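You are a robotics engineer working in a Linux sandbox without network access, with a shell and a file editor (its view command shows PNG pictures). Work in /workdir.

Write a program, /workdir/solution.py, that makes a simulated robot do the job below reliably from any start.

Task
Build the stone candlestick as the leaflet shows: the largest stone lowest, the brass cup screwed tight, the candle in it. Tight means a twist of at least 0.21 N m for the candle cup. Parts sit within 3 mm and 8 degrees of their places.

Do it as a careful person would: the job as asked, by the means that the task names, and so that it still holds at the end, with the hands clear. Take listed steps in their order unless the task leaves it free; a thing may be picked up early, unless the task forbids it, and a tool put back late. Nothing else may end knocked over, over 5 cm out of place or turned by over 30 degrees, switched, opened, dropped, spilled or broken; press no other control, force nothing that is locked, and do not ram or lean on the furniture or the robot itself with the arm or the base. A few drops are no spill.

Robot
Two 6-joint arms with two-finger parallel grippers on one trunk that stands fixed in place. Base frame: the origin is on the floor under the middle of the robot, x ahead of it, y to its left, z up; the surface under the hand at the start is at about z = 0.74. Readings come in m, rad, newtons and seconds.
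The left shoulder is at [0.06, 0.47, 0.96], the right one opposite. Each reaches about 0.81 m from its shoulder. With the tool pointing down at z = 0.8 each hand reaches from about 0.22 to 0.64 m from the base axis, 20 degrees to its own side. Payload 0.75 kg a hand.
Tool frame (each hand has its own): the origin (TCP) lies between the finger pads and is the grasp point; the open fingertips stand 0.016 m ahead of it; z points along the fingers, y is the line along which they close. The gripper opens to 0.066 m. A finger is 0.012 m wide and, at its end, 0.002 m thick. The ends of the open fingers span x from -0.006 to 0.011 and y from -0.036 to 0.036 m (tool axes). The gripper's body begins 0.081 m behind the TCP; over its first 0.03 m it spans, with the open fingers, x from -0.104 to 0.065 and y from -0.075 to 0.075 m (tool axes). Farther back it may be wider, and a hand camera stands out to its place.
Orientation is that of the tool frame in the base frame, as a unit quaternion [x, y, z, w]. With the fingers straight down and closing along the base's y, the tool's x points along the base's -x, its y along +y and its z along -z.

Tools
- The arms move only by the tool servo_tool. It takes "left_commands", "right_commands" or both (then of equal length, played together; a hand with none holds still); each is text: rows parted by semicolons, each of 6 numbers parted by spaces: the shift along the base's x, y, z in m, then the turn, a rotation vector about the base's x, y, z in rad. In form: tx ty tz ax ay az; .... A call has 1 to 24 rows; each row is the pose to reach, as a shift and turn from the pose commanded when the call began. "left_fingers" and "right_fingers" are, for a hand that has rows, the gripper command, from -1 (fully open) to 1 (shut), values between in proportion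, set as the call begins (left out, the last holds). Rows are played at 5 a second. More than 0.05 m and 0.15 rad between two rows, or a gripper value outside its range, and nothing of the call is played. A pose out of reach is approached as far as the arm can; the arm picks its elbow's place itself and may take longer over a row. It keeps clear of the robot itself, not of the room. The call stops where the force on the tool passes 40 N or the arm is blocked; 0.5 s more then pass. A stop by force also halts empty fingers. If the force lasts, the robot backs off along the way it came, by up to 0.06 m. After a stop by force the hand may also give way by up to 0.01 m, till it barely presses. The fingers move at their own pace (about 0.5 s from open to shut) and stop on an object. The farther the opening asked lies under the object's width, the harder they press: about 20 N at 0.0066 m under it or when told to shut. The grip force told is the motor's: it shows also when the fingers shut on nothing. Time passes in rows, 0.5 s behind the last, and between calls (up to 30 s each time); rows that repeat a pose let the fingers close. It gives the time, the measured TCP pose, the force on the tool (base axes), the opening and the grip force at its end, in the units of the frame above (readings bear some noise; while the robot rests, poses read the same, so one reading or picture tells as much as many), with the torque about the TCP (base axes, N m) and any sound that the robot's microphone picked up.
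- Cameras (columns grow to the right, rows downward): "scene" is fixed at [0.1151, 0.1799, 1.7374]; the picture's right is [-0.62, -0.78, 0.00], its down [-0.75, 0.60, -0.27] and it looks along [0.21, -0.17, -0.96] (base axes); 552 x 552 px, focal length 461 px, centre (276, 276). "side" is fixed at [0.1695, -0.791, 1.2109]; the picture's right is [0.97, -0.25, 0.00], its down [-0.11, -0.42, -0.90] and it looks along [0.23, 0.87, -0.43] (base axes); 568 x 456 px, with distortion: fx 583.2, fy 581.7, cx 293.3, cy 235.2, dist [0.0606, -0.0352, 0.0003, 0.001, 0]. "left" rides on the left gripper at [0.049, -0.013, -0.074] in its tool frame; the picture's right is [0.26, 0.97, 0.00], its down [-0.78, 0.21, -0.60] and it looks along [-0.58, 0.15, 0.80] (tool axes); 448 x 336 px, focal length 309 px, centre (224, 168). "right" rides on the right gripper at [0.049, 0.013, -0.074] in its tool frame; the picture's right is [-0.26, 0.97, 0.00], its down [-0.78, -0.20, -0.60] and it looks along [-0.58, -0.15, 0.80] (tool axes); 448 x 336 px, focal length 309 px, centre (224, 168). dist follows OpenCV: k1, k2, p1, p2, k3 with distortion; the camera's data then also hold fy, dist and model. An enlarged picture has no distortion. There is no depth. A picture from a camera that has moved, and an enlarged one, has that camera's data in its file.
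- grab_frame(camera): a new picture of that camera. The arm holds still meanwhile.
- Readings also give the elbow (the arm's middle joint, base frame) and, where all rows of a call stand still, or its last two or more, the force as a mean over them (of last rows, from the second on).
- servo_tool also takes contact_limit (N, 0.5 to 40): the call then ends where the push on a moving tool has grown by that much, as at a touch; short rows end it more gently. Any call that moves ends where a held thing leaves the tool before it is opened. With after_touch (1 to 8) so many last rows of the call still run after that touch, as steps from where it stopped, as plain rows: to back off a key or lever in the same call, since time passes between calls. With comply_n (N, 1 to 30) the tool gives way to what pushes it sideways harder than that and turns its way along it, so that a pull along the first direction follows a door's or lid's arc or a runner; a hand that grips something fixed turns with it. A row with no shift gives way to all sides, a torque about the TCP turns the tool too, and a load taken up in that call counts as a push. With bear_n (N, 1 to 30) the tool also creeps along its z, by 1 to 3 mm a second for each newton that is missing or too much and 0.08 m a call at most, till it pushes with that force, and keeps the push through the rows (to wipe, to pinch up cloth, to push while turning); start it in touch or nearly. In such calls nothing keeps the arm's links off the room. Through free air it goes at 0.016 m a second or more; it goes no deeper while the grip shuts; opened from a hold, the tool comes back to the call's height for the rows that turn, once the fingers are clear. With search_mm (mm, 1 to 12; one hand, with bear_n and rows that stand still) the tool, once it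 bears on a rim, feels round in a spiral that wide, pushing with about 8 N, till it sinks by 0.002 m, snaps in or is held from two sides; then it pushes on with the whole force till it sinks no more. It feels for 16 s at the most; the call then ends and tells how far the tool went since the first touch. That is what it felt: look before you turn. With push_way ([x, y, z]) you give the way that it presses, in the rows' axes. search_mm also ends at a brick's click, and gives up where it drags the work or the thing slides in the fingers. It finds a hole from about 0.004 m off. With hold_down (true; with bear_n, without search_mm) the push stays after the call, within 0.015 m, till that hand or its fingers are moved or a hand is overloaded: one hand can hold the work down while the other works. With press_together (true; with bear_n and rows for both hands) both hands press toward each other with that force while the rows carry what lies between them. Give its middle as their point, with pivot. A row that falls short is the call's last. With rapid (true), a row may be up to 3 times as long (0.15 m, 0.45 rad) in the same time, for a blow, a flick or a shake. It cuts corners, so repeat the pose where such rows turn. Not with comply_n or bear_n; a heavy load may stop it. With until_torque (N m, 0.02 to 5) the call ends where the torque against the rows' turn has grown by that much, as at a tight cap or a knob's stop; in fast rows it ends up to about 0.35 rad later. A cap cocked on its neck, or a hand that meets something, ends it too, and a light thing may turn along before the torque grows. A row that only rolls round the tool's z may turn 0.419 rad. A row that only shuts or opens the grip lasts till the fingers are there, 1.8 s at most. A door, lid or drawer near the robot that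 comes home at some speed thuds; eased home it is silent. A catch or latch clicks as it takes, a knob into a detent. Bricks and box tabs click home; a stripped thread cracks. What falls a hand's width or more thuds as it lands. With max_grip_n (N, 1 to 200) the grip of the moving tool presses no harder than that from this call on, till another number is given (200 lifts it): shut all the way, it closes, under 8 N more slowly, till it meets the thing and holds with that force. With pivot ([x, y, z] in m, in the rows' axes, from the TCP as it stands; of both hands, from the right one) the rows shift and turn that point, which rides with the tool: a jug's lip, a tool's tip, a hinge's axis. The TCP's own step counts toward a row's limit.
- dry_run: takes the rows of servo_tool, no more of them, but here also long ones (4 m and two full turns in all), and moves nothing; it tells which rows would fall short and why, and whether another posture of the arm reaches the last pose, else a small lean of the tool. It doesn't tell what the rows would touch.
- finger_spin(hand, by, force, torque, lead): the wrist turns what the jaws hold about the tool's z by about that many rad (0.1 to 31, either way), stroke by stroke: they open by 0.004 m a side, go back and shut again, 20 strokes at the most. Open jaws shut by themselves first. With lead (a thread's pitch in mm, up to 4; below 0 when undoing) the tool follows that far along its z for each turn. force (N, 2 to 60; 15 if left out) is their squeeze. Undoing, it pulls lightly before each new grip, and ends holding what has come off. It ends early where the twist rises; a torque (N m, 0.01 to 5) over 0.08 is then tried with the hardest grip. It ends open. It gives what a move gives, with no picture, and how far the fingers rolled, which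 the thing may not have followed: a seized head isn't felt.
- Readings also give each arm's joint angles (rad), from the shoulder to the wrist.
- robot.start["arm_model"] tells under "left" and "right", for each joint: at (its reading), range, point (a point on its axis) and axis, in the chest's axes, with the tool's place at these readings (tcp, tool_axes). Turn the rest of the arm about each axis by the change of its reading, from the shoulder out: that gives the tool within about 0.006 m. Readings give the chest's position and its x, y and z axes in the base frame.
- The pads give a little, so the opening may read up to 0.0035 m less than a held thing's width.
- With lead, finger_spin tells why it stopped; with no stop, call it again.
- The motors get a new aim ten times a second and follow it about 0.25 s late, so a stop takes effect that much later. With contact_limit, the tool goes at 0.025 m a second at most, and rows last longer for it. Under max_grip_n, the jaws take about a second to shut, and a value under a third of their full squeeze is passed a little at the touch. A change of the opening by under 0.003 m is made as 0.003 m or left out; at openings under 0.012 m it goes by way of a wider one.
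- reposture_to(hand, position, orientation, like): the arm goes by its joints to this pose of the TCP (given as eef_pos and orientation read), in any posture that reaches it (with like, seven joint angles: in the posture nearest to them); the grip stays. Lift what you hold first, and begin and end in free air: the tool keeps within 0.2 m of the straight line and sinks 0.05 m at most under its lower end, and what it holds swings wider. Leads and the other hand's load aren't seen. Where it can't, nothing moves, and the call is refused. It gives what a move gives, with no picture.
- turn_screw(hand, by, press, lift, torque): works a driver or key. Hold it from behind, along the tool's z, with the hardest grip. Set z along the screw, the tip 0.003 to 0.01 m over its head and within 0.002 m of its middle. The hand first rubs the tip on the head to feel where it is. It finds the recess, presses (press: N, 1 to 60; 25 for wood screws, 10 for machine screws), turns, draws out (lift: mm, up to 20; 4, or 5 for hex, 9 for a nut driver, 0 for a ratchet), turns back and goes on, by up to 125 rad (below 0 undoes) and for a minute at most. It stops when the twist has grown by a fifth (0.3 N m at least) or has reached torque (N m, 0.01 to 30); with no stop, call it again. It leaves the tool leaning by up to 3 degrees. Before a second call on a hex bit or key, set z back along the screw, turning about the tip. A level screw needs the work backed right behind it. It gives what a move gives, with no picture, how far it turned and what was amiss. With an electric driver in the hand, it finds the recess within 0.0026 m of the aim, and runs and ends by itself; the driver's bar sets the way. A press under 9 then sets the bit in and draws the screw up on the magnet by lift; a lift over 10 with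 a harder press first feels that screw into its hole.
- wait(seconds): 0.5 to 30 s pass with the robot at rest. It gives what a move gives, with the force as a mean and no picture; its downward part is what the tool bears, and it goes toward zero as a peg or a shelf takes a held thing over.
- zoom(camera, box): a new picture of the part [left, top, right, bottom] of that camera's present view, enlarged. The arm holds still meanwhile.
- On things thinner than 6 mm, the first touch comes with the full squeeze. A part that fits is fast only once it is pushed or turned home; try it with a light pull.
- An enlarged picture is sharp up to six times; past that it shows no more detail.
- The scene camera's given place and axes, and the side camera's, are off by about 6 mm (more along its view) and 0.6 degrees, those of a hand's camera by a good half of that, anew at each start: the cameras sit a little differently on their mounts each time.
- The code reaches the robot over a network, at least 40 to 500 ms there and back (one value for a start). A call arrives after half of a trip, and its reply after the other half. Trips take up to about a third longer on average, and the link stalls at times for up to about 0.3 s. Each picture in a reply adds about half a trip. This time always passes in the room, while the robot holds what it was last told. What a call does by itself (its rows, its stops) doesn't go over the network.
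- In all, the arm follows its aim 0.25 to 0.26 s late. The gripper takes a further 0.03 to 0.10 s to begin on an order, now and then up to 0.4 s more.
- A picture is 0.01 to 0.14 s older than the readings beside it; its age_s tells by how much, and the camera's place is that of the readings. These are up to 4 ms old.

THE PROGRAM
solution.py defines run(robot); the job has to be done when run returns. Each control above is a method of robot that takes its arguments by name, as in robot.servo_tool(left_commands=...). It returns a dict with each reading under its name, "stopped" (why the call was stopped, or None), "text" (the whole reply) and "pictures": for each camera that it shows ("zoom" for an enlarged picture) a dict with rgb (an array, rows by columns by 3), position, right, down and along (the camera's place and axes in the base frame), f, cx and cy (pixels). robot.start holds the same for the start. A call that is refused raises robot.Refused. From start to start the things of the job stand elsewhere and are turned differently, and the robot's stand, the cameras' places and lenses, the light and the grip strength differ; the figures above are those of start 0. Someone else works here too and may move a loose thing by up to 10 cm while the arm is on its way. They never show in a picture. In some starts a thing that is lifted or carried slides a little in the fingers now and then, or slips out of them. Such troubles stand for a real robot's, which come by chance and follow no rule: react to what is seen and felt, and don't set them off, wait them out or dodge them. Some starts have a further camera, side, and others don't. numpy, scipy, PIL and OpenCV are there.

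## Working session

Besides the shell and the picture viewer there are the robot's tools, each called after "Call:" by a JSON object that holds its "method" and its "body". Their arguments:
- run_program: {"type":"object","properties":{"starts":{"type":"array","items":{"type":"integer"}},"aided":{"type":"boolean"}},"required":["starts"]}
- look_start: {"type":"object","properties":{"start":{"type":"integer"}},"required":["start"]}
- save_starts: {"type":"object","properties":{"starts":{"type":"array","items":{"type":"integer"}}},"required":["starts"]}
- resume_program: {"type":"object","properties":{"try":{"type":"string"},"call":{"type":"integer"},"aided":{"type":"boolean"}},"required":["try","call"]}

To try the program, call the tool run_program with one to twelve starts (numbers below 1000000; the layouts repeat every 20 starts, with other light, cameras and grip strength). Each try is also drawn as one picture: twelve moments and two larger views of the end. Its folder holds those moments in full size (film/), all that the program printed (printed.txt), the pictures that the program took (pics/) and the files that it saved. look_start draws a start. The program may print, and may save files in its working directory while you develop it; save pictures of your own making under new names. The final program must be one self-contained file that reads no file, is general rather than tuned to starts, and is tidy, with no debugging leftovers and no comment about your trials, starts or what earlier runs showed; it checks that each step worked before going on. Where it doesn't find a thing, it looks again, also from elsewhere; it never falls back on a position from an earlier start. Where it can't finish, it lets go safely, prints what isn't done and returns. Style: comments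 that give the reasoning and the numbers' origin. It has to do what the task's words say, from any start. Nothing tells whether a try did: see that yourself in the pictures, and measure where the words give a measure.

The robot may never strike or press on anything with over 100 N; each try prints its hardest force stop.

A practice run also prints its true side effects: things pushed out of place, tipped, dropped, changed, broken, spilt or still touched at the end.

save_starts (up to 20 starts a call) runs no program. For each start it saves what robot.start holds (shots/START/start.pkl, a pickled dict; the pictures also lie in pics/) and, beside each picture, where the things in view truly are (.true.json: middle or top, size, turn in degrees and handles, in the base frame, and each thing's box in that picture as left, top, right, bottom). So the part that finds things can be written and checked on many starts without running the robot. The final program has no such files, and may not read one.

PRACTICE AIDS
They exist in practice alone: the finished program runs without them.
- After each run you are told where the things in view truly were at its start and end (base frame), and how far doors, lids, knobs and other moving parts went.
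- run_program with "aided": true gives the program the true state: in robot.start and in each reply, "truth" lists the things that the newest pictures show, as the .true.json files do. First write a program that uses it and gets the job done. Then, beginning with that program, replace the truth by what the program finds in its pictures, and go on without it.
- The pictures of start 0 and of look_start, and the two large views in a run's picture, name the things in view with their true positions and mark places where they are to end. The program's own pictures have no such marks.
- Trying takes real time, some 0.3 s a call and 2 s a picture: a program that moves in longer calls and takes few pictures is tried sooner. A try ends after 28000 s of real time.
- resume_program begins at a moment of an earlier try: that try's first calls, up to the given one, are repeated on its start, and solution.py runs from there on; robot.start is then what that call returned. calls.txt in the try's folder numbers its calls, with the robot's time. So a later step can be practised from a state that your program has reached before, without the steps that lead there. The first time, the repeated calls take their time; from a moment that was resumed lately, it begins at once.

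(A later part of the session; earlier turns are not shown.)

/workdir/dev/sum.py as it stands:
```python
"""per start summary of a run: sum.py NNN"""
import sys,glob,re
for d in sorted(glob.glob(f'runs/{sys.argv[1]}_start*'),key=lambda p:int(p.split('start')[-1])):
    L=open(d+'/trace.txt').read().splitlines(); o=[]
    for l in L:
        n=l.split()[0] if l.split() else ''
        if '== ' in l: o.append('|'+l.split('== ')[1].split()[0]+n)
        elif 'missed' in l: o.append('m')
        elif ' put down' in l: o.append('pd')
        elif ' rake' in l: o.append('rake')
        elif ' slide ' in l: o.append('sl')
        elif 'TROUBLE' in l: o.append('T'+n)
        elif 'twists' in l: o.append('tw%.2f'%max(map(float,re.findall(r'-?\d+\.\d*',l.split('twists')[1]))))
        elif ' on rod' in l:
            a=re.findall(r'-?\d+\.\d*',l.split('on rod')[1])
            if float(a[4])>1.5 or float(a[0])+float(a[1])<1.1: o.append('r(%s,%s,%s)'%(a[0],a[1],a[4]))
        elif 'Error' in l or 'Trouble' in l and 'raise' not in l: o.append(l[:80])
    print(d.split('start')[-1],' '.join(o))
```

Call:
{"method": "run_program", "body": {"starts": [0,1,2,3,4,5,7,10,11,14,18,19], "aided": true}}

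```text
start 0: the program ran to its end; ended at 812 s after 447 calls; force stops 0; side effects: none; picture: runs/025_start0/film.png
truly, at the start (base frame, m): slate plinth middle [0.498, -0.064, 0.816], turned -120.0 degrees; drilled stone middle [0.33, -0.087, 0.752], turned -84.0 degrees; drilled stone middle [0.465, 0.346, 0.759], turned -20.0 degrees; drilled stone middle [0.533, 0.113, 0.756], turned 60.0 degrees; drilled stone middle [0.334, 0.308, 0.757], turned 22.0 degrees; drilled stone middle [0.465, 0.223, 0.757], turned 12.0 degrees; wooden collar middle [0.352, -0.284, 0.761], turned 94.0 degrees; drip dish middle [0.437, -0.284, 0.76], turned 94.0 degrees; candle middle [0.447, -0.368, 0.798], turned 94.0 degrees; candle cup middle [0.374, -0.338, 0.765], turned 157.0 degrees; fittings board middle [0.4, -0.326, 0.752], turned -86.0 degrees; stone board middle [0.415, 0.226, 0.744], turned -92.0 degrees; leaflet middle [0.721, -0.006, 0.873], turned -86.0 degrees
truly, at the end (base frame, m): slate plinth middle [0.404, -0.026, 0.816], turned -125.0 degrees; drilled stone middle [0.402, -0.028, 0.78], turned -126.0 degrees; drilled stone middle [0.403, -0.025, 0.803], turned -57.0 degrees; drilled stone middle [0.588, 0.119, 0.75], turned 83.0 degrees; drilled stone middle [0.335, 0.306, 0.757], turned 23.0 degrees; drilled stone middle [0.467, 0.223, 0.757], turned 12.0 degrees; wooden collar middle [0.352, -0.284, 0.761], turned 94.0 degrees; drip dish middle [0.437, -0.284, 0.76], turned 94.0 degrees; candle middle [0.447, -0.368, 0.798], turned 94.0 degrees; candle cup middle [0.374, -0.338, 0.765], turned 157.0 degrees; stone board middle [0.417, 0.226, 0.744], turned -92.0 degrees; fittings board middle [0.4, -0.326, 0.752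], turned -86.0 degrees; leaflet middle [0.721, -0.006, 0.873], turned -86.0 degrees; towel middle [0.652, 0.491, 0.761], its own corners [[0.757, 0.514, 0.758], [0.757, 0.43, 0.749], [0.608, 0.519, 0.742], [0.56, 0.624, 0.743]], 26% lying open; yellow t-shirt middle [0.701, -0.584, 0.775], its own corners (two of the hem, then the upper outer ends) [[0.706, -0.504, 0.742], [0.724, -0.581, 0.742], [0.601, -0.602, 0.741], [0.773, -0.524, 0.743]], the middle of its top edge [0.648, -0.677, 0.742], 18% lying open
297 the red stone slipped out of the fingers
320 no hand can take the red stone where it lies
341 no hand can take the red stone where it lies
361 no hand can take the red stone where it lies
382 no hand can take the red stone where it lies
403 no hand can take the red stone where it lies
426 no hand can take the red stone where it lies
447 no hand can take the red stone where it lies
<run_path>.Trouble: the red stone could not be put in its place

start 1: the program ran to its end; ended at 994 s after 563 calls; force stops 0; side effects: cairn cup is still touched; picture: runs/025_start1/film.png
truly, at the start (base frame, m): slate plinth middle [0.55, 0.09, 0.816], turned -79.0 degrees; drilled stone middle [0.39, -0.004, 0.752], turned 131.0 degrees; drilled stone middle [0.5, 0.432, 0.759], turned 2.0 degrees; drilled stone middle [0.354, 0.101, 0.75], turned -111.0 degrees; drilled stone middle [0.43, 0.525, 0.749], turned 2.0 degrees; drilled stone middle [0.487, 0.351, 0.757], turned -136.0 degrees; wooden collar middle [0.412, -0.144, 0.761], turned 95.0 degrees; drip dish middle [0.497, -0.142, 0.76], turned 95.0 degrees; candle middle [0.51, -0.226, 0.798], turned 95.0 degrees; candle cup middle [0.421, -0.234, 0.765], turned 95.0 degrees;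 fittings board middle [0.461, -0.185, 0.752], turned -85.0 degrees; stone board middle [0.463, 0.34, 0.744], turned -81.0 degrees
truly, at the end (base frame, m): slate plinth middle [0.383, -0.031, 0.816], turned -81.0 degrees; drilled stone middle [0.384, -0.03, 0.78], turned 76.0 degrees; drilled stone middle [0.382, -0.03, 0.803], turned -57.0 degrees; drilled stone middle [0.384, -0.031, 0.824], turned -57.0 degrees; drilled stone middle [0.383, -0.031, 0.844], turned -54.0 degrees; drilled stone middle [0.384, -0.031, 0.863], turned 122.0 degrees; wooden collar middle [0.383, -0.031, 0.877], turned 103.0 degrees; drip dish middle [0.384, -0.031, 0.886], turned 110.0 degrees; candle middle [0.509, -0.227, 0.798], turned 96.0 degrees; candle cup middle [0.383, -0.03, 0.923], turned 109.0 degrees; fittings board middle [0.46, -0.186, 0.752], turned -84.0 degrees; stone board middle [0.463, 0.339, 0.744], turned -81.0 degrees
51 the grey stone slipped out of the fingers
  return _methods._mean(a, axis=axis, dtype=dtype,
  ret = ret.dtype.type(ret / rcount)
ValueError: cannot convert float NaN to integer

start 2: the program ran to its end; ended at 1081 s after 590 calls; force stops 0; side effects: cairn cup is still touched; cairn cup does not stay where it was left; picture: runs/025_start2/film.png
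truly, at the start (base frame, m): slate plinth middle [0.497, 0.041, 0.816], turned -98.0 degrees; drilled stone middle [0.523, 0.215, 0.76], turned 178.0 degrees; drilled stone middle [0.416, 0.4, 0.759], turned 6.0 degrees; drilled stone middle [0.299, 0.01, 0.75], turned -170.0 degrees; drilled stone middle [0.286, 0.347, 0.757], turned -69.0 degrees; drilled stone middle [0.36, 0.27, 0.757], turned 143.0 degrees; wooden collar middle [0.374, -0.17, 0.761], turned 86.0 degrees; drip dish middle [0.458, -0.18, 0.76], turned 86.0 degrees; candle middle [0.457, -0.265, 0.798], turned 86.0 degrees; candle cup middle [0.368, -0.259, 0.765], turned 86.0 degrees; fittings board middle [0.415, -0.218, 0.752], turned -94.0 degrees; stone board middle [0.386, 0.305, 0.744], turned -77.0 degrees
truly, at the end (base frame, m): slate plinth middle [0.36, -0.047, 0.816], turned -88.0 degrees; drilled stone middle [0.359, -0.046, 0.78], turned 145.0 degrees; drilled stone middle [0.359, -0.046, 0.803], turned -60.0 degrees; drilled stone middle [0.361, -0.048, 0.824], turned -127.0 degrees; drilled stone middle [0.359, -0.047, 0.844], turned 122.0 degrees; drilled stone middle [0.36, -0.049, 0.863], turned 31.0 degrees; wooden collar middle [0.361, -0.047, 0.877], turned 84.0 degrees; drip dish middle [0.361, -0.047, 0.886], turned 115.0 degrees; candle middle [0.455, -0.268, 0.798], turned 87.0 degrees; candle cup middle [0.359, -0.047, 0.926], turned 102.0 degrees; fittings board middle [0.413, -0.22, 0.752], turned -94.0 degrees; stone board middle [0.386, 0.305, 0.744], turned -77.0 degrees
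162 the plinth was moved while the arm was gauged
  return _methods._mean(a, axis=axis, dtype=dtype,
  ret = ret.dtype.type(ret / rcount)
ValueError: cannot convert float NaN to integer

start 3: the program ran to its end; ended at 1021 s after 598 calls; force stops 1, the hardest at 40 N; side effects: cairn cup is still touched; picture: runs/025_start3/film.png
truly, at the start (base frame, m): slate plinth middle [0.476, -0.011, 0.816], turned 1.0 degrees; drilled stone middle [0.477, 0.128, 0.76], turned 108.0 degrees; drilled stone middle [0.363, 0.384, 0.757], turned 95.0 degrees; drilled stone middle [0.534, 0.228, 0.758], turned 14.0 degrees; drilled stone middle [0.333, 0.039, 0.749], turned 50.0 degrees; drilled stone middle [0.455, 0.259, 0.757], turned -16.0 degrees; wooden collar middle [0.38, -0.222, 0.761], turned 88.0 degrees; drip dish middle [0.465, -0.231, 0.76], turned 88.0 degrees; candle middle [0.466, -0.316, 0.798], turned 88.0 degrees; candle cup middle [0.37, -0.273, 0.765], turned -114.0 degrees; stone board middle [0.443, 0.249, 0.744], turned -88.0 degrees; fittings board middle [0.423, -0.269, 0.752], turned -92.0 degrees
truly, at the end (base frame, m): slate plinth middle [0.368, -0.04, 0.816], turned -2.0 degrees; drilled stone middle [0.368, -0.038, 0.78], turned 120.0 degrees; drilled stone middle [0.367, -0.041, 0.803], turned 120.0 degrees; drilled stone middle [0.369, -0.04, 0.824], turned -58.0 degrees; drilled stone middle [0.368, -0.039, 0.844], turned 50.0 degrees; drilled stone middle [0.367, -0.041, 0.863], turned -58.0 degrees; wooden collar middle [0.368, -0.039, 0.877], turned 120.0 degrees; drip dish middle [0.368, -0.039, 0.886], turned 116.0 degrees; candle middle [0.465, -0.317, 0.798], turned 88.0 degrees; candle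 cup middle [0.365, -0.038, 0.927], turned -81.0 degrees; fittings board middle [0.421, -0.27, 0.752], turned -92.0 degrees; stone board middle [0.443, 0.249, 0.744], turned -88.0 degrees; leaflet middle [0.753, -0.07, 0.873], turned -92.0 degrees
49 the tan stone is not where it was
261 the left hand met something on its way
  return _methods._mean(a, axis=axis, dtype=dtype,
  ret = ret.dtype.type(ret / rcount)
ValueError: cannot convert float NaN to integer

start 4: the program ran to its end; ended at 872 s after 471 calls; force stops 0; side effects: cairn cup is still touched; cairn cup does not stay where it was left; picture: runs/025_start4/film.png
truly, at the start (base frame, m): slate plinth middle [0.465, -0.063, 0.816], turned -89.0 degrees; drilled stone middle [0.455, 0.1, 0.76], turned 43.0 degrees; drilled stone middle [0.42, 0.309, 0.759], turned 12.0 degrees; drilled stone middle [0.339, -0.177, 0.75], turned 163.0 degrees; drilled stone middle [0.32, 0.122, 0.757], turned -95.0 degrees; drilled stone middle [0.394, 0.178, 0.757], turned -10.0 degrees; wooden collar middle [0.364, -0.278, 0.761], turned 94.0 degrees; drip dish middle [0.449, -0.278, 0.76], turned 94.0 degrees; candle middle [0.459, -0.362, 0.798], turned 94.0 degrees; candle cup middle [0.369, -0.368, 0.765], turned 94.0 degrees; stone board middle [0.399, 0.212, 0.744], turned -71.0 degrees; fittings board middle [0.411, -0.32, 0.752], turned -86.0 degrees; leaflet middle [0.742, -0.097, 0.873], turned -86.0 degrees
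truly, at the end (base frame, m): slate plinth middle [0.385, -0.038, 0.816], turned -83.0 degrees; drilled stone middle [0.384, -0.04, 0.78], turned -57.0 degrees; drilled stone middle [0.384, -0.037, 0.803], turned -57.0 degrees; drilled stone middle [0.386, -0.039, 0.824], turned -127.0 degrees; drilled stone middle [0.385, -0.039, 0.844], turned -57.0 degrees; drilled stone middle [0.384, -0.038, 0.863], turned -57.0 degrees; wooden collar middle [0.386, -0.038, 0.877], turned 144.0 degrees; drip dish middle [0.385, -0.039, 0.886], turned 96.0 degrees; candle middle [0.459, -0.362, 0.798], turned 94.0 degrees; candle cup middle [0.384, -0.038, 0.924], turned 121.0 degrees; stone board middle [0.399, 0.212, 0.744], turned -71.0 degrees; fittings board middle [0.411, -0.32, 0.752], turned -86.0 degrees; leaflet middle [0.742, -0.097, 0.873], turned -86.0 degrees
  return _methods._mean(a, axis=axis, dtype=dtype,
  ret = ret.dtype.type(ret / rcount)
ValueError: cannot convert float NaN to integer

start 5: the program ran to its end; ended at 1034 s after 563 calls; force stops 0; side effects: cairn cup is still touched; picture: runs/025_start5/film.png
truly, at the start (base frame, m): slate plinth middle [0.456, -0.006, 0.816], turned -53.0 degrees; drilled stone middle [0.489, 0.214, 0.752], turned -103.0 degrees; drilled stone middle [0.317, 0.441, 0.759], turned 57.0 degrees; drilled stone middle [0.337, 0.22, 0.758], turned 161.0 degrees; drilled stone middle [0.284, 0.001, 0.749], turned 102.0 degrees; drilled stone middle [0.384, 0.289, 0.757], turned -121.0 degrees; wooden collar middle [0.323, -0.167, 0.761], turned 84.0 degrees; drip dish middle [0.407, -0.181, 0.76], turned 84.0 degrees; candle middle [0.404, -0.266, 0.798], turned 84.0 degrees; candle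 cup middle [0.36, -0.237, 0.765], turned -25.0 degrees; fittings board middle [0.363, -0.217, 0.752], turned -96.0 degrees; stone board middle [0.345, 0.325, 0.744], turned -99.0 degrees; leaflet middle [0.719, 0.085, 0.873], turned -84.0 degrees
truly, at the end (base frame, m): slate plinth middle [0.377, -0.036, 0.816], turned -52.0 degrees; drilled stone middle [0.376, -0.038, 0.78], turned -60.0 degrees; drilled stone middle [0.377, -0.037, 0.803], turned 120.0 degrees; drilled stone middle [0.375, -0.035, 0.824], turned 122.0 degrees; drilled stone middle [0.377, -0.036, 0.844], turned 123.0 degrees; drilled stone middle [0.377, -0.035, 0.863], turned 119.0 degrees; wooden collar middle [0.377, -0.035, 0.877], turned 95.0 degrees; drip dish middle [0.378, -0.035, 0.886], turned 98.0 degrees; candle middle [0.404, -0.267, 0.798], turned 85.0 degrees; candle cup middle [0.377, -0.035, 0.924], turned 45.0 degrees; fittings board middle [0.363, -0.218, 0.752], turned -96.0 degrees; stone board middle [0.346, 0.33, 0.744], turned -99.0 degrees; leaflet middle [0.719, 0.085, 0.873], turned -84.0 degrees
  return _methods._mean(a, axis=axis, dtype=dtype,
  ret = ret.dtype.type(ret / rcount)
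ValueError: cannot convert float NaN to integer

start 7: the program ran to its end; ended at 698 s after 364 calls; force stops 0; side effects: none; picture: runs/025_start7/film.png
truly, at the start (base frame, m): slate plinth middle [0.571, 0.064, 0.816], turned -156.0 degrees; drilled stone middle [0.51, 0.229, 0.758], turned -179.0 degrees; drilled stone middle [0.493, 0.51, 0.755], turned -9.0 degrees; drilled stone middle [0.346, 0.117, 0.75], turned -127.0 degrees; drilled stone middle [0.397, 0.349, 0.757], turned 82.0 degrees; drilled stone middle [0.467, 0.393, 0.757], turned -5.0 degrees; wooden collar middle [0.411, -0.121, 0.761], turned 87.0 degrees; drip dish middle [0.496, -0.13, 0.76], turned 87.0 degrees; candle middle [0.497, -0.215, 0.798], turned 87.0 degrees; candle cup middle [0.435, -0.174, 0.765], turned -93.0 degrees; stone board middle [0.46, 0.365, 0.744], turned -90.0 degrees; fittings board middle [0.454, -0.168, 0.752], turned -93.0 degrees
truly, at the end (base frame, m): slate plinth middle [0.369, 0.005, 0.816], turned -139.0 degrees; drilled stone middle [0.369, 0.006, 0.78], turned 122.0 degrees; drilled stone middle [0.368, 0.006, 0.803], turned -56.0 degrees; drilled stone middle [0.373, 0.2, 0.75], turned -88.0 degrees; drilled stone middle [0.397, 0.349, 0.757], turned 82.0 degrees; drilled stone middle [0.467, 0.393, 0.757], turned -5.0 degrees; wooden collar middle [0.411, -0.121, 0.761], turned 87.0 degrees; drip dish middle [0.496, -0.13, 0.76], turned 87.0 degrees; candle middle [0.497, -0.215, 0.798], turned 87.0 degrees; candle cup middle [0.435, -0.174, 0.765], turned -93.0 degrees; fittings board middle [0.454, -0.168, 0.752], turned -93.0 degrees; stone board middle [0.46, 0.365, 0.744], turned -90.0 degrees; yellow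 t-shirt middle [0.751, -0.434, 0.775], its own corners (two of the hem, then the upper outer ends) [[0.756, -0.354, 0.742], [0.774, -0.431, 0.742], [0.651, -0.452, 0.741], [0.823, -0.374, 0.743]], the middle of its top edge [0.698, -0.527, 0.742], 18% lying open
231 the white stone slipped out of the fingers
290 no hand can draw the plinth nearer
304 no hand can draw the plinth nearer
314 no hand can draw the plinth nearer
324 no hand can draw the plinth nearer
334 no hand can draw the plinth nearer
344 no hand can draw the plinth nearer
354 no hand can draw the plinth nearer
364 no hand can draw the plinth nearer
<run_path>.Trouble: the red stone could not be put in its place

start 10: the program ran to its end; ended at 1094 s after 584 calls; force stops 0; side effects: cairn cup is still touched; cairn cup does not stay where it was left; picture: runs/025_start10/film.png
truly, at the start (base frame, m): slate plinth middle [0.447, -0.103, 0.816], turned -128.0 degrees; drilled stone middle [0.428, 0.07, 0.757], turned 122.0 degrees; drilled stone middle [0.413, 0.329, 0.759], turned 98.0 degrees; drilled stone middle [0.293, -0.123, 0.75], turned 168.0 degrees; drilled stone middle [0.294, -0.048, 0.749], turned -24.0 degrees; drilled stone middle [0.33, 0.179, 0.757], turned 77.0 degrees; wooden collar middle [0.325, -0.278, 0.761], turned 86.0 degrees; drip dish middle [0.409, -0.289, 0.76], turned 86.0 degrees; candle middle [0.409, -0.374, 0.798], turned 86.0 degrees; candle cup middle [0.319, -0.368, 0.765], turned 86.0 degrees; fittings board middle [0.367, -0.326, 0.752], turned -94.0 degrees; stone board middle [0.335, 0.224, 0.744], turned -103.0 degrees; leaflet middle [0.716, -0.066, 0.873], turned -107.0 degrees
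truly, at the end (base frame, m): slate plinth middle [0.408, -0.04, 0.816], turned -132.0 degrees; drilled stone middle [0.407, -0.038, 0.78], turned 122.0 degrees; drilled stone middle [0.408, -0.041, 0.803], turned 121.0 degrees; drilled stone middle [0.408, -0.042, 0.824], turned -129.0 degrees; drilled stone middle [0.409, -0.04, 0.844], turned 49.0 degrees; drilled stone middle [0.409, -0.04, 0.863], turned 113.0 degrees; wooden collar middle [0.408, -0.04, 0.877], turned 179.0 degrees; drip dish middle [0.408, -0.04, 0.886], turned 101.0 degrees; candle middle [0.408, -0.374, 0.798], turned 87.0 degrees; candle cup middle [0.408, -0.04, 0.925], turned -146.0 degrees; stone board middle [0.334, 0.225, 0.744], turned -103.0 degrees; leaflet middle [0.716, -0.066, 0.873], turned -107.0 degrees; fittings board middle [0.366, -0.326, 0.752], turned -94.0 degrees; towel middle [0.602, 0.491, 0.761], its own corners [[0.707, 0.514, 0.758], [0.707, 0.43, 0.749], [0.558, 0.519, 0.742], [0.51, 0.624, 0.743]], 26% lying open
78 the tan stone is not where it was
286 the red stone slipped out of the fingers
  return _methods._mean(a, axis=axis, dtype=dtype,
  ret = ret.dtype.type(ret / rcount)
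ValueError: cannot convert float NaN to integer

start 11: the program ran to its end; ended at 970 s after 538 calls; force stops 0; side effects: cairn cup is still touched; picture: runs/025_start11/film.png
truly, at the start (base frame, m): slate plinth middle [0.372, -0.114, 0.816], turned -12.0 degrees; drilled stone middle [0.498, 0.045, 0.753], turned -169.0 degrees; drilled stone middle [0.369, 0.359, 0.751], turned -96.0 degrees; drilled stone middle [0.351, 0.058, 0.758], turned -15.0 degrees; drilled stone middle [0.493, 0.231, 0.749], turned 112.0 degrees; drilled stone middle [0.395, 0.157, 0.757], turned -94.0 degrees; wooden collar middle [0.317, -0.281, 0.761], turned 91.0 degrees; drip dish middle [0.402, -0.285, 0.76], turned 91.0 degrees; candle middle [0.408, -0.37, 0.798], turned 91.0 degrees; candle cup middle [0.363, -0.344, 0.765], turned -99.0 degrees; stone board middle [0.355, 0.173, 0.744], turned -78.0 degrees; fittings board middle [0.362, -0.325, 0.752], turned -89.0 degrees
truly, at the end (base frame, m): slate plinth middle [0.329, -0.073, 0.816], turned -23.0 degrees; drilled stone middle [0.329, -0.071, 0.78], turned 98.0 degrees; drilled stone middle [0.329, -0.072, 0.803], turned -65.0 degrees; drilled stone middle [0.33, -0.074, 0.824], turned -64.0 degrees; drilled stone middle [0.328, -0.073, 0.844], turned 117.0 degrees; drilled stone middle [0.328, -0.074, 0.863], turned -66.0 degrees; wooden collar middle [0.33, -0.073, 0.877], turned 138.0 degrees; drip dish middle [0.33, -0.074, 0.886], turned 110.0 degrees; candle middle [0.408, -0.37, 0.798], turned 91.0 degrees; candle cup middle [0.33, -0.072, 0.922], turned -49.0 degrees; stone board middle [0.353, 0.175, 0.744], turned -78.0 degrees; fittings board middle [0.362,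 -0.325, 0.752], turned -89.0 degrees; leaflet middle [0.718, -0.036, 0.873], turned -83.0 degrees
103 the plinth was moved while the arm was gauged
  return _methods._mean(a, axis=axis, dtype=dtype,
  ret = ret.dtype.type(ret / rcount)
ValueError: cannot convert float NaN to integer

start 14: the program ran to its end; ended at 937 s after 495 calls; force stops 0; side effects: cairn cup is still touched; cairn cup does not stay where it was left; picture: runs/025_start14/film.png
truly, at the start (base frame, m): slate plinth middle [0.485, 0.002, 0.816], turned 56.0 degrees; drilled stone middle [0.512, 0.167, 0.76], turned -110.0 degrees; drilled stone middle [0.47, 0.342, 0.759], turned -4.0 degrees; drilled stone middle [0.376, 0.161, 0.758], turned 173.0 degrees; drilled stone middle [0.321, 0.317, 0.757], turned -58.0 degrees; drilled stone middle [0.473, 0.255, 0.757], turned 17.0 degrees; wooden collar middle [0.421, -0.231, 0.761], turned 94.0 degrees; drip dish middle [0.506, -0.231, 0.76], turned 94.0 degrees; candle middle [0.517, -0.315, 0.798], turned 94.0 degrees; candle cup middle [0.442, -0.284, 0.765], turned 80.0 degrees; stone board middle [0.423, 0.254, 0.744], turned -87.0 degrees; fittings board middle [0.469, -0.273, 0.752], turned -86.0 degrees
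truly, at the end (base frame, m): slate plinth middle [0.387, -0.03, 0.816], turned 59.0 degrees; drilled stone middle [0.388, -0.032, 0.78], turned -60.0 degrees; drilled stone middle [0.387, -0.03, 0.803], turned -58.0 degrees; drilled stone middle [0.386, -0.03, 0.824], turned 122.0 degrees; drilled stone middle [0.386, -0.03, 0.844], turned 123.0 degrees; drilled stone middle [0.388, -0.03, 0.863], turned 122.0 degrees; wooden collar middle [0.387, -0.03, 0.877], turned 145.0 degrees; drip dish middle [0.387, -0.03, 0.886], turned 110.0 degrees; candle middle [0.515, -0.316, 0.798], turned 94.0 degrees; candle cup middle [0.387, -0.03, 0.924], turned 122.0 degrees; stone board middle [0.419, 0.256, 0.744], turned -88.0 degrees; fittings board middle [0.467, -0.275, 0.752], turned -86.0 degrees
310 the black stone is not where it was
  return _methods._mean(a, axis=axis, dtype=dtype,
  ret = ret.dtype.type(ret / rcount)
ValueError: cannot convert float NaN to integer

start 18: the program ran to its end; ended at 754 s after 450 calls; force stops 0; side effects: cairn cup is still touched; picture: runs/025_start18/film.png
truly, at the start (base frame, m): slate plinth middle [0.449, -0.091, 0.816], turned -127.0 degrees; drilled stone middle [0.543, 0.138, 0.76], turned -10.0 degrees; drilled stone middle [0.392, 0.353, 0.757], turned -82.0 degrees; drilled stone middle [0.541, 0.268, 0.758], turned -22.0 degrees; drilled stone middle [0.325, 0.328, 0.757], turned 102.0 degrees; drilled stone middle [0.402, 0.265, 0.757], turned 126.0 degrees; wooden collar middle [0.361, -0.27, 0.761], turned 92.0 degrees; drip dish middle [0.446, -0.273, 0.76], turned 92.0 degrees; candle middle [0.453, -0.358, 0.798], turned 92.0 degrees; candle cup middle [0.382, -0.325,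 0.765], turned 110.0 degrees; fittings board middle [0.407, -0.314, 0.752], turned -88.0 degrees; stone board middle [0.447, 0.224, 0.744], turned -81.0 degrees; leaflet middle [0.773, -0.091, 0.873], turned -89.0 degrees
truly, at the end (base frame, m): slate plinth middle [0.369, -0.044, 0.816], turned -126.0 degrees; drilled stone middle [0.369, -0.046, 0.78], turned -57.0 degrees; drilled stone middle [0.369, -0.044, 0.803], turned -58.0 degrees; drilled stone middle [0.371, -0.045, 0.824], turned -57.0 degrees; drilled stone middle [0.37, -0.045, 0.844], turned -56.0 degrees; drilled stone middle [0.37, -0.044, 0.863], turned 123.0 degrees; wooden collar middle [0.369, -0.044, 0.877], turned 141.0 degrees; drip dish middle [0.37, -0.044, 0.886], turned 108.0 degrees; candle middle [0.451, -0.359, 0.798], turned 92.0 degrees; candle cup middle [0.367, -0.042, 0.925], turned 139.0 degrees; stone board middle [0.447, 0.223, 0.744], turned -81.0 degrees; fittings board middle [0.405, -0.316, 0.752], turned -88.0 degrees; leaflet middle [0.773, -0.091, 0.873], turned -89.0 degrees; towel middle [0.652, 0.491, 0.761], its own corners [[0.757, 0.514, 0.758], [0.757, 0.43, 0.749], [0.608, 0.519, 0.742], [0.56, 0.624, 0.743]], 26% lying open
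  return _methods._mean(a, axis=axis, dtype=dtype,
  ret = ret.dtype.type(ret / rcount)
ValueError: cannot convert float NaN to integer

start 19: the program ran to its end; ended at 315 s after 165 calls; force stops 0; side effects: none; picture: runs/025_start19/film.png
truly, at the start (base frame, m): slate plinth middle [0.506, -0.116, 0.816], turned 57.0 degrees; drilled stone middle [0.327, -0.103, 0.752], turned -45.0 degrees; drilled stone middle [0.353, 0.308, 0.759], turned -23.0 degrees; drilled stone middle [0.347, 0.002, 0.75], turned -175.0 degrees; drilled stone middle [0.484, 0.033, 0.749], turned -19.0 degrees; drilled stone middle [0.414, 0.226, 0.757], turned 81.0 degrees; wooden collar middle [0.352, -0.271, 0.761], turned 94.0 degrees; drip dish middle [0.437, -0.27, 0.76], turned 94.0 degrees; candle middle [0.448, -0.354, 0.798], turned 94.0 degrees; candle cup middle [0.378, -0.323, 0.765], turned -50.0 degrees; fittings board middle [0.4, -0.313, 0.752], turned -86.0 degrees; stone board middle [0.41, 0.215, 0.744], turned -90.0 degrees
truly, at the end (base frame, m): slate plinth middle [0.506, -0.116, 0.816], turned 57.0 degrees; drilled stone middle [0.53, -0.36, 0.752], turned -120.0 degrees; drilled stone middle [0.353, 0.308, 0.759], turned -23.0 degrees; drilled stone middle [0.527, -0.499, 0.75], turned 177.0 degrees; drilled stone middle [0.484, 0.033, 0.749], turned -19.0 degrees; drilled stone middle [0.414, 0.226, 0.757], turned 81.0 degrees; wooden collar middle [0.352, -0.271, 0.761], turned 94.0 degrees; drip dish middle [0.437, -0.27, 0.76], turned 94.0 degrees; candle middle [0.448, -0.354, 0.798], turned 94.0 degrees; candle cup middle [0.378, -0.323, 0.765], turned -50.0 degrees; fittings board middle [0.4, -0.313, 0.752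], turned -86.0 degrees; yellow t-shirt middle [0.701, -0.584, 0.775], its own corners (two of the hem, then the upper outer ends) [[0.706, -0.504, 0.742], [0.724, -0.581, 0.742], [0.601, -0.602, 0.741], [0.773, -0.524, 0.743]], the middle of its top edge [0.648, -0.677, 0.742], 18% lying open; leaflet middle [0.741, -0.06, 0.873], turned -81.0 degrees
95 no hand can draw the plinth nearer
105 no hand can draw the plinth nearer
115 no hand can draw the plinth nearer
125 no hand can draw the plinth nearer
135 no hand can draw the plinth nearer
145 no hand can draw the plinth nearer
155 no hand can draw the plinth nearer
165 no hand can draw the plinth nearer
<run_path>.Trouble: the grey stone could not be put in its place
```

```bash
cd /workdir; python3 dev/sum.py 025 | cut -c1-220; grep -E "spot|slide|survey|rod 0| gap" runs/025_start19/trace.txt | grep -v "in hand" | head -8;  grep -E "spot|slide|survey|watch" runs/025_start7/trace.txt | head -24
```

```text
0 |grey9 pd sl |white213 |red258 rake T297 r(0.36,0.0,-1.3) T320 r(0.41,0.0,74.6) T341 r(0.38,0.0,73.2) T361 r(0.43,0.0,74.4) T382 r(0.44,0.0,74.) T403 r(0.41,0.0,75.2) T426 r(0.42,0.0,74.4) T447 <run_path>.Trouble: the 
1 |grey8 T51 pd sl |white241 |red286 |tan335 |black379 |collar427 |drip472 |cup537 ValueError: cannot convert float NaN to integer
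2 |grey8 pd sl T162 sl |white267 |red315 |tan371 |black420 |collar466 r(0.84,0.25,-0.4) |drip515 |cup563 ValueError: cannot convert float NaN to integer
3 |grey9 T49 pd sl T261 |white275 |red327 |tan376 |black425 |collar469 r(0.8,0.25,-0.) |drip523 |cup572 ValueError: cannot convert float NaN to integer
4 |grey8 sl |white161 |red213 |tan257 |black307 |collar358 r(0.89,0.19,-0.2) |drip403 |cup445 ValueError: cannot convert float NaN to integer
5 |grey9 pd sl |white240 |red288 |tan332 |black403 |collar448 |drip493 |cup537 ValueError: cannot convert float NaN to integer
7 |grey8 pd sl sl |white208 T231 r(0.52,0.03,17.8) |red290 sl T290 r(0.51,0.18,20.7) sl T304 r(0.48,0.18,21.1) sl T314 r(0.49,0.18,21.) sl T324 r(0.5,0.19,20.7) sl T334 r(0.48,0.17,18.2) sl T344 r(0.46,0.16,28.4) sl T354
10 |grey8 pd T78 sl |white204 |red266 T286 r(0.43,0.0,7.1) |tan348 |black399 |collar447 |drip511 |cup555 ValueError: cannot convert float NaN to integer
11 |grey8 sl T103 sl |white218 |red269 |tan315 |black361 |collar410 r(0.84,0.2,-0.1) |drip464 |cup510 ValueError: cannot convert float NaN to integer
14 |grey9 sl |white156 |red207 |tan252 |black296 T310 |collar373 |drip421 |cup465 ValueError: cannot convert float NaN to integer
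18 |grey8 sl |white153 |red201 |tan241 |black285 |collar327 |drip374 |cup422 ValueError: cannot convert float NaN to integer
19 |grey8 pd pd sl T95 r(0.34,0.09,44.8) sl T105 r(0.35,0.09,45.2) sl T115 r(0.37,0.09,41.6) sl T125 r(0.34,0.09,40.8) sl T135 r(0.35,0.09,40.4) sl T145 r(0.37,0.09,38.4) sl T155 r(0.35,0.08,47.9) sl T165 <run_path>.Trou
8 survey [502.7 -110.6] missing []
8 spot [380. -40.] ['grey stone', 'red stone']
62 spot [380. -40.] ['red stone']
95 spot [380. -40.] []
95 slide left inf 0.6 [502.7 -110.6] [380. -40.]
101 survey [502.7 -110.6] missing []
105 spot [380. -40.] []
105 slide left inf 0.6 [502.7 -110.6] [380. -40.]
8 survey [562.3 64.6] missing []
8 spot [360. 10.] ['red stone']
63 spot [360. 10.] []
63 slide left 0.64 0.6 [562.3 64.6] [360. 10.]
83 survey [360.8 10.4] missing []
83 spot [360. 0.] []
83 slide left 1.42 0.6 [360.8 10.4] [360. 0.]
102 survey [361.3 3.8] missing []
185   watch 0.94 [-0.1 1. -0.4] mm [0.4 0. 0. ] deg
189   watch 0.94 [-0.1 -0.5 0.4] mm [-0.1 0.1 -0.1] deg
208   watch 0.97 [0.6 -0.4 0.1] mm [0.1 -0. 0.1] deg
241 survey [361.4 3.7] missing []
245   watch 0.91 [-0.1 1.4 -1.2] mm [0.5 0.1 0.1] deg
273   watch 0.94 [-0.3 1.1 -0.8] mm [0.4 0.1 0. ] deg
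277   watch 0.93 [-0.3 -0.7 0.5] mm [-0.1 0.1 -0.1] deg
290   watch 0.95 [0.5 -0.2 0.1] mm [0. -0. 0.1] deg
290 spot [360. -10.] []
290 slide left inf 0.6 [361.4 3.7] [360. -10.]
300 survey [361.4 3.6] missing []
304   watch 0.91 [-0.1 1.2 -0.9] mm [0.4 0.1 0.1] deg
304 spot [360. -10.] []
304 slide left inf 0.6 [361.4 3.6] [360. -10.]
310 survey [361.4 3.7] missing []
314   watch 0.91 [-0.1 1. -0.9] mm [0.5 0.1 0.1] deg
```

```bash
cd /workdir && wc -l src/*.py && ls dev
```

```text
   102 src/a_geometry.py
   190 src/b_shapes.py
   291 src/c_vision.py
    27 src/c_vision2_kit.py
   142 src/d0_scene.py
   337 src/d_arm.py
    67 src/e_gauge.py
   148 src/f_hand.py
   565 src/g_job.py
  1869 total
__pycache__
a9.py
build.py
c1.py
cal.pkl
ck.py
data.py
ed.py
f1.py
f2.py
fit0.py
g1.py
g2.py
g3.py
g4.py
g5.py
g6.py
g7.py
gauges.pkl
gviews.pkl
hook.py
j1.py
learn.py
lib0.py
mkparts.py
mont.py
off.py
p1.py
p2.py
p3.py
r1.py
r2.py
rot.pkl
s1.py
s2.py
s3.py
s4.py
s5.py
s6.py
scenes.pkl
sol.py
st2_black.pkl
st2_grey.pkl
st2_red.pkl
st2_tan.pkl
st2_white.pkl
stones0.pkl
stones1.pkl
stones2.pkl
stoneviews.pkl
sum.py
sv1.py
sv2.py
sv3.py
t1.py
t2.py
t3.py
t4.py
t5.py
t6.py
t7.py
t8.py
v1.py
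v2.py
v3.py
v4.py
v5.py
v6.py
v7.py
v8.py
x1.py
x2.py
x3.py
x4.py
x5.py
x6.py
x7.py
x8.py
x9.py
```

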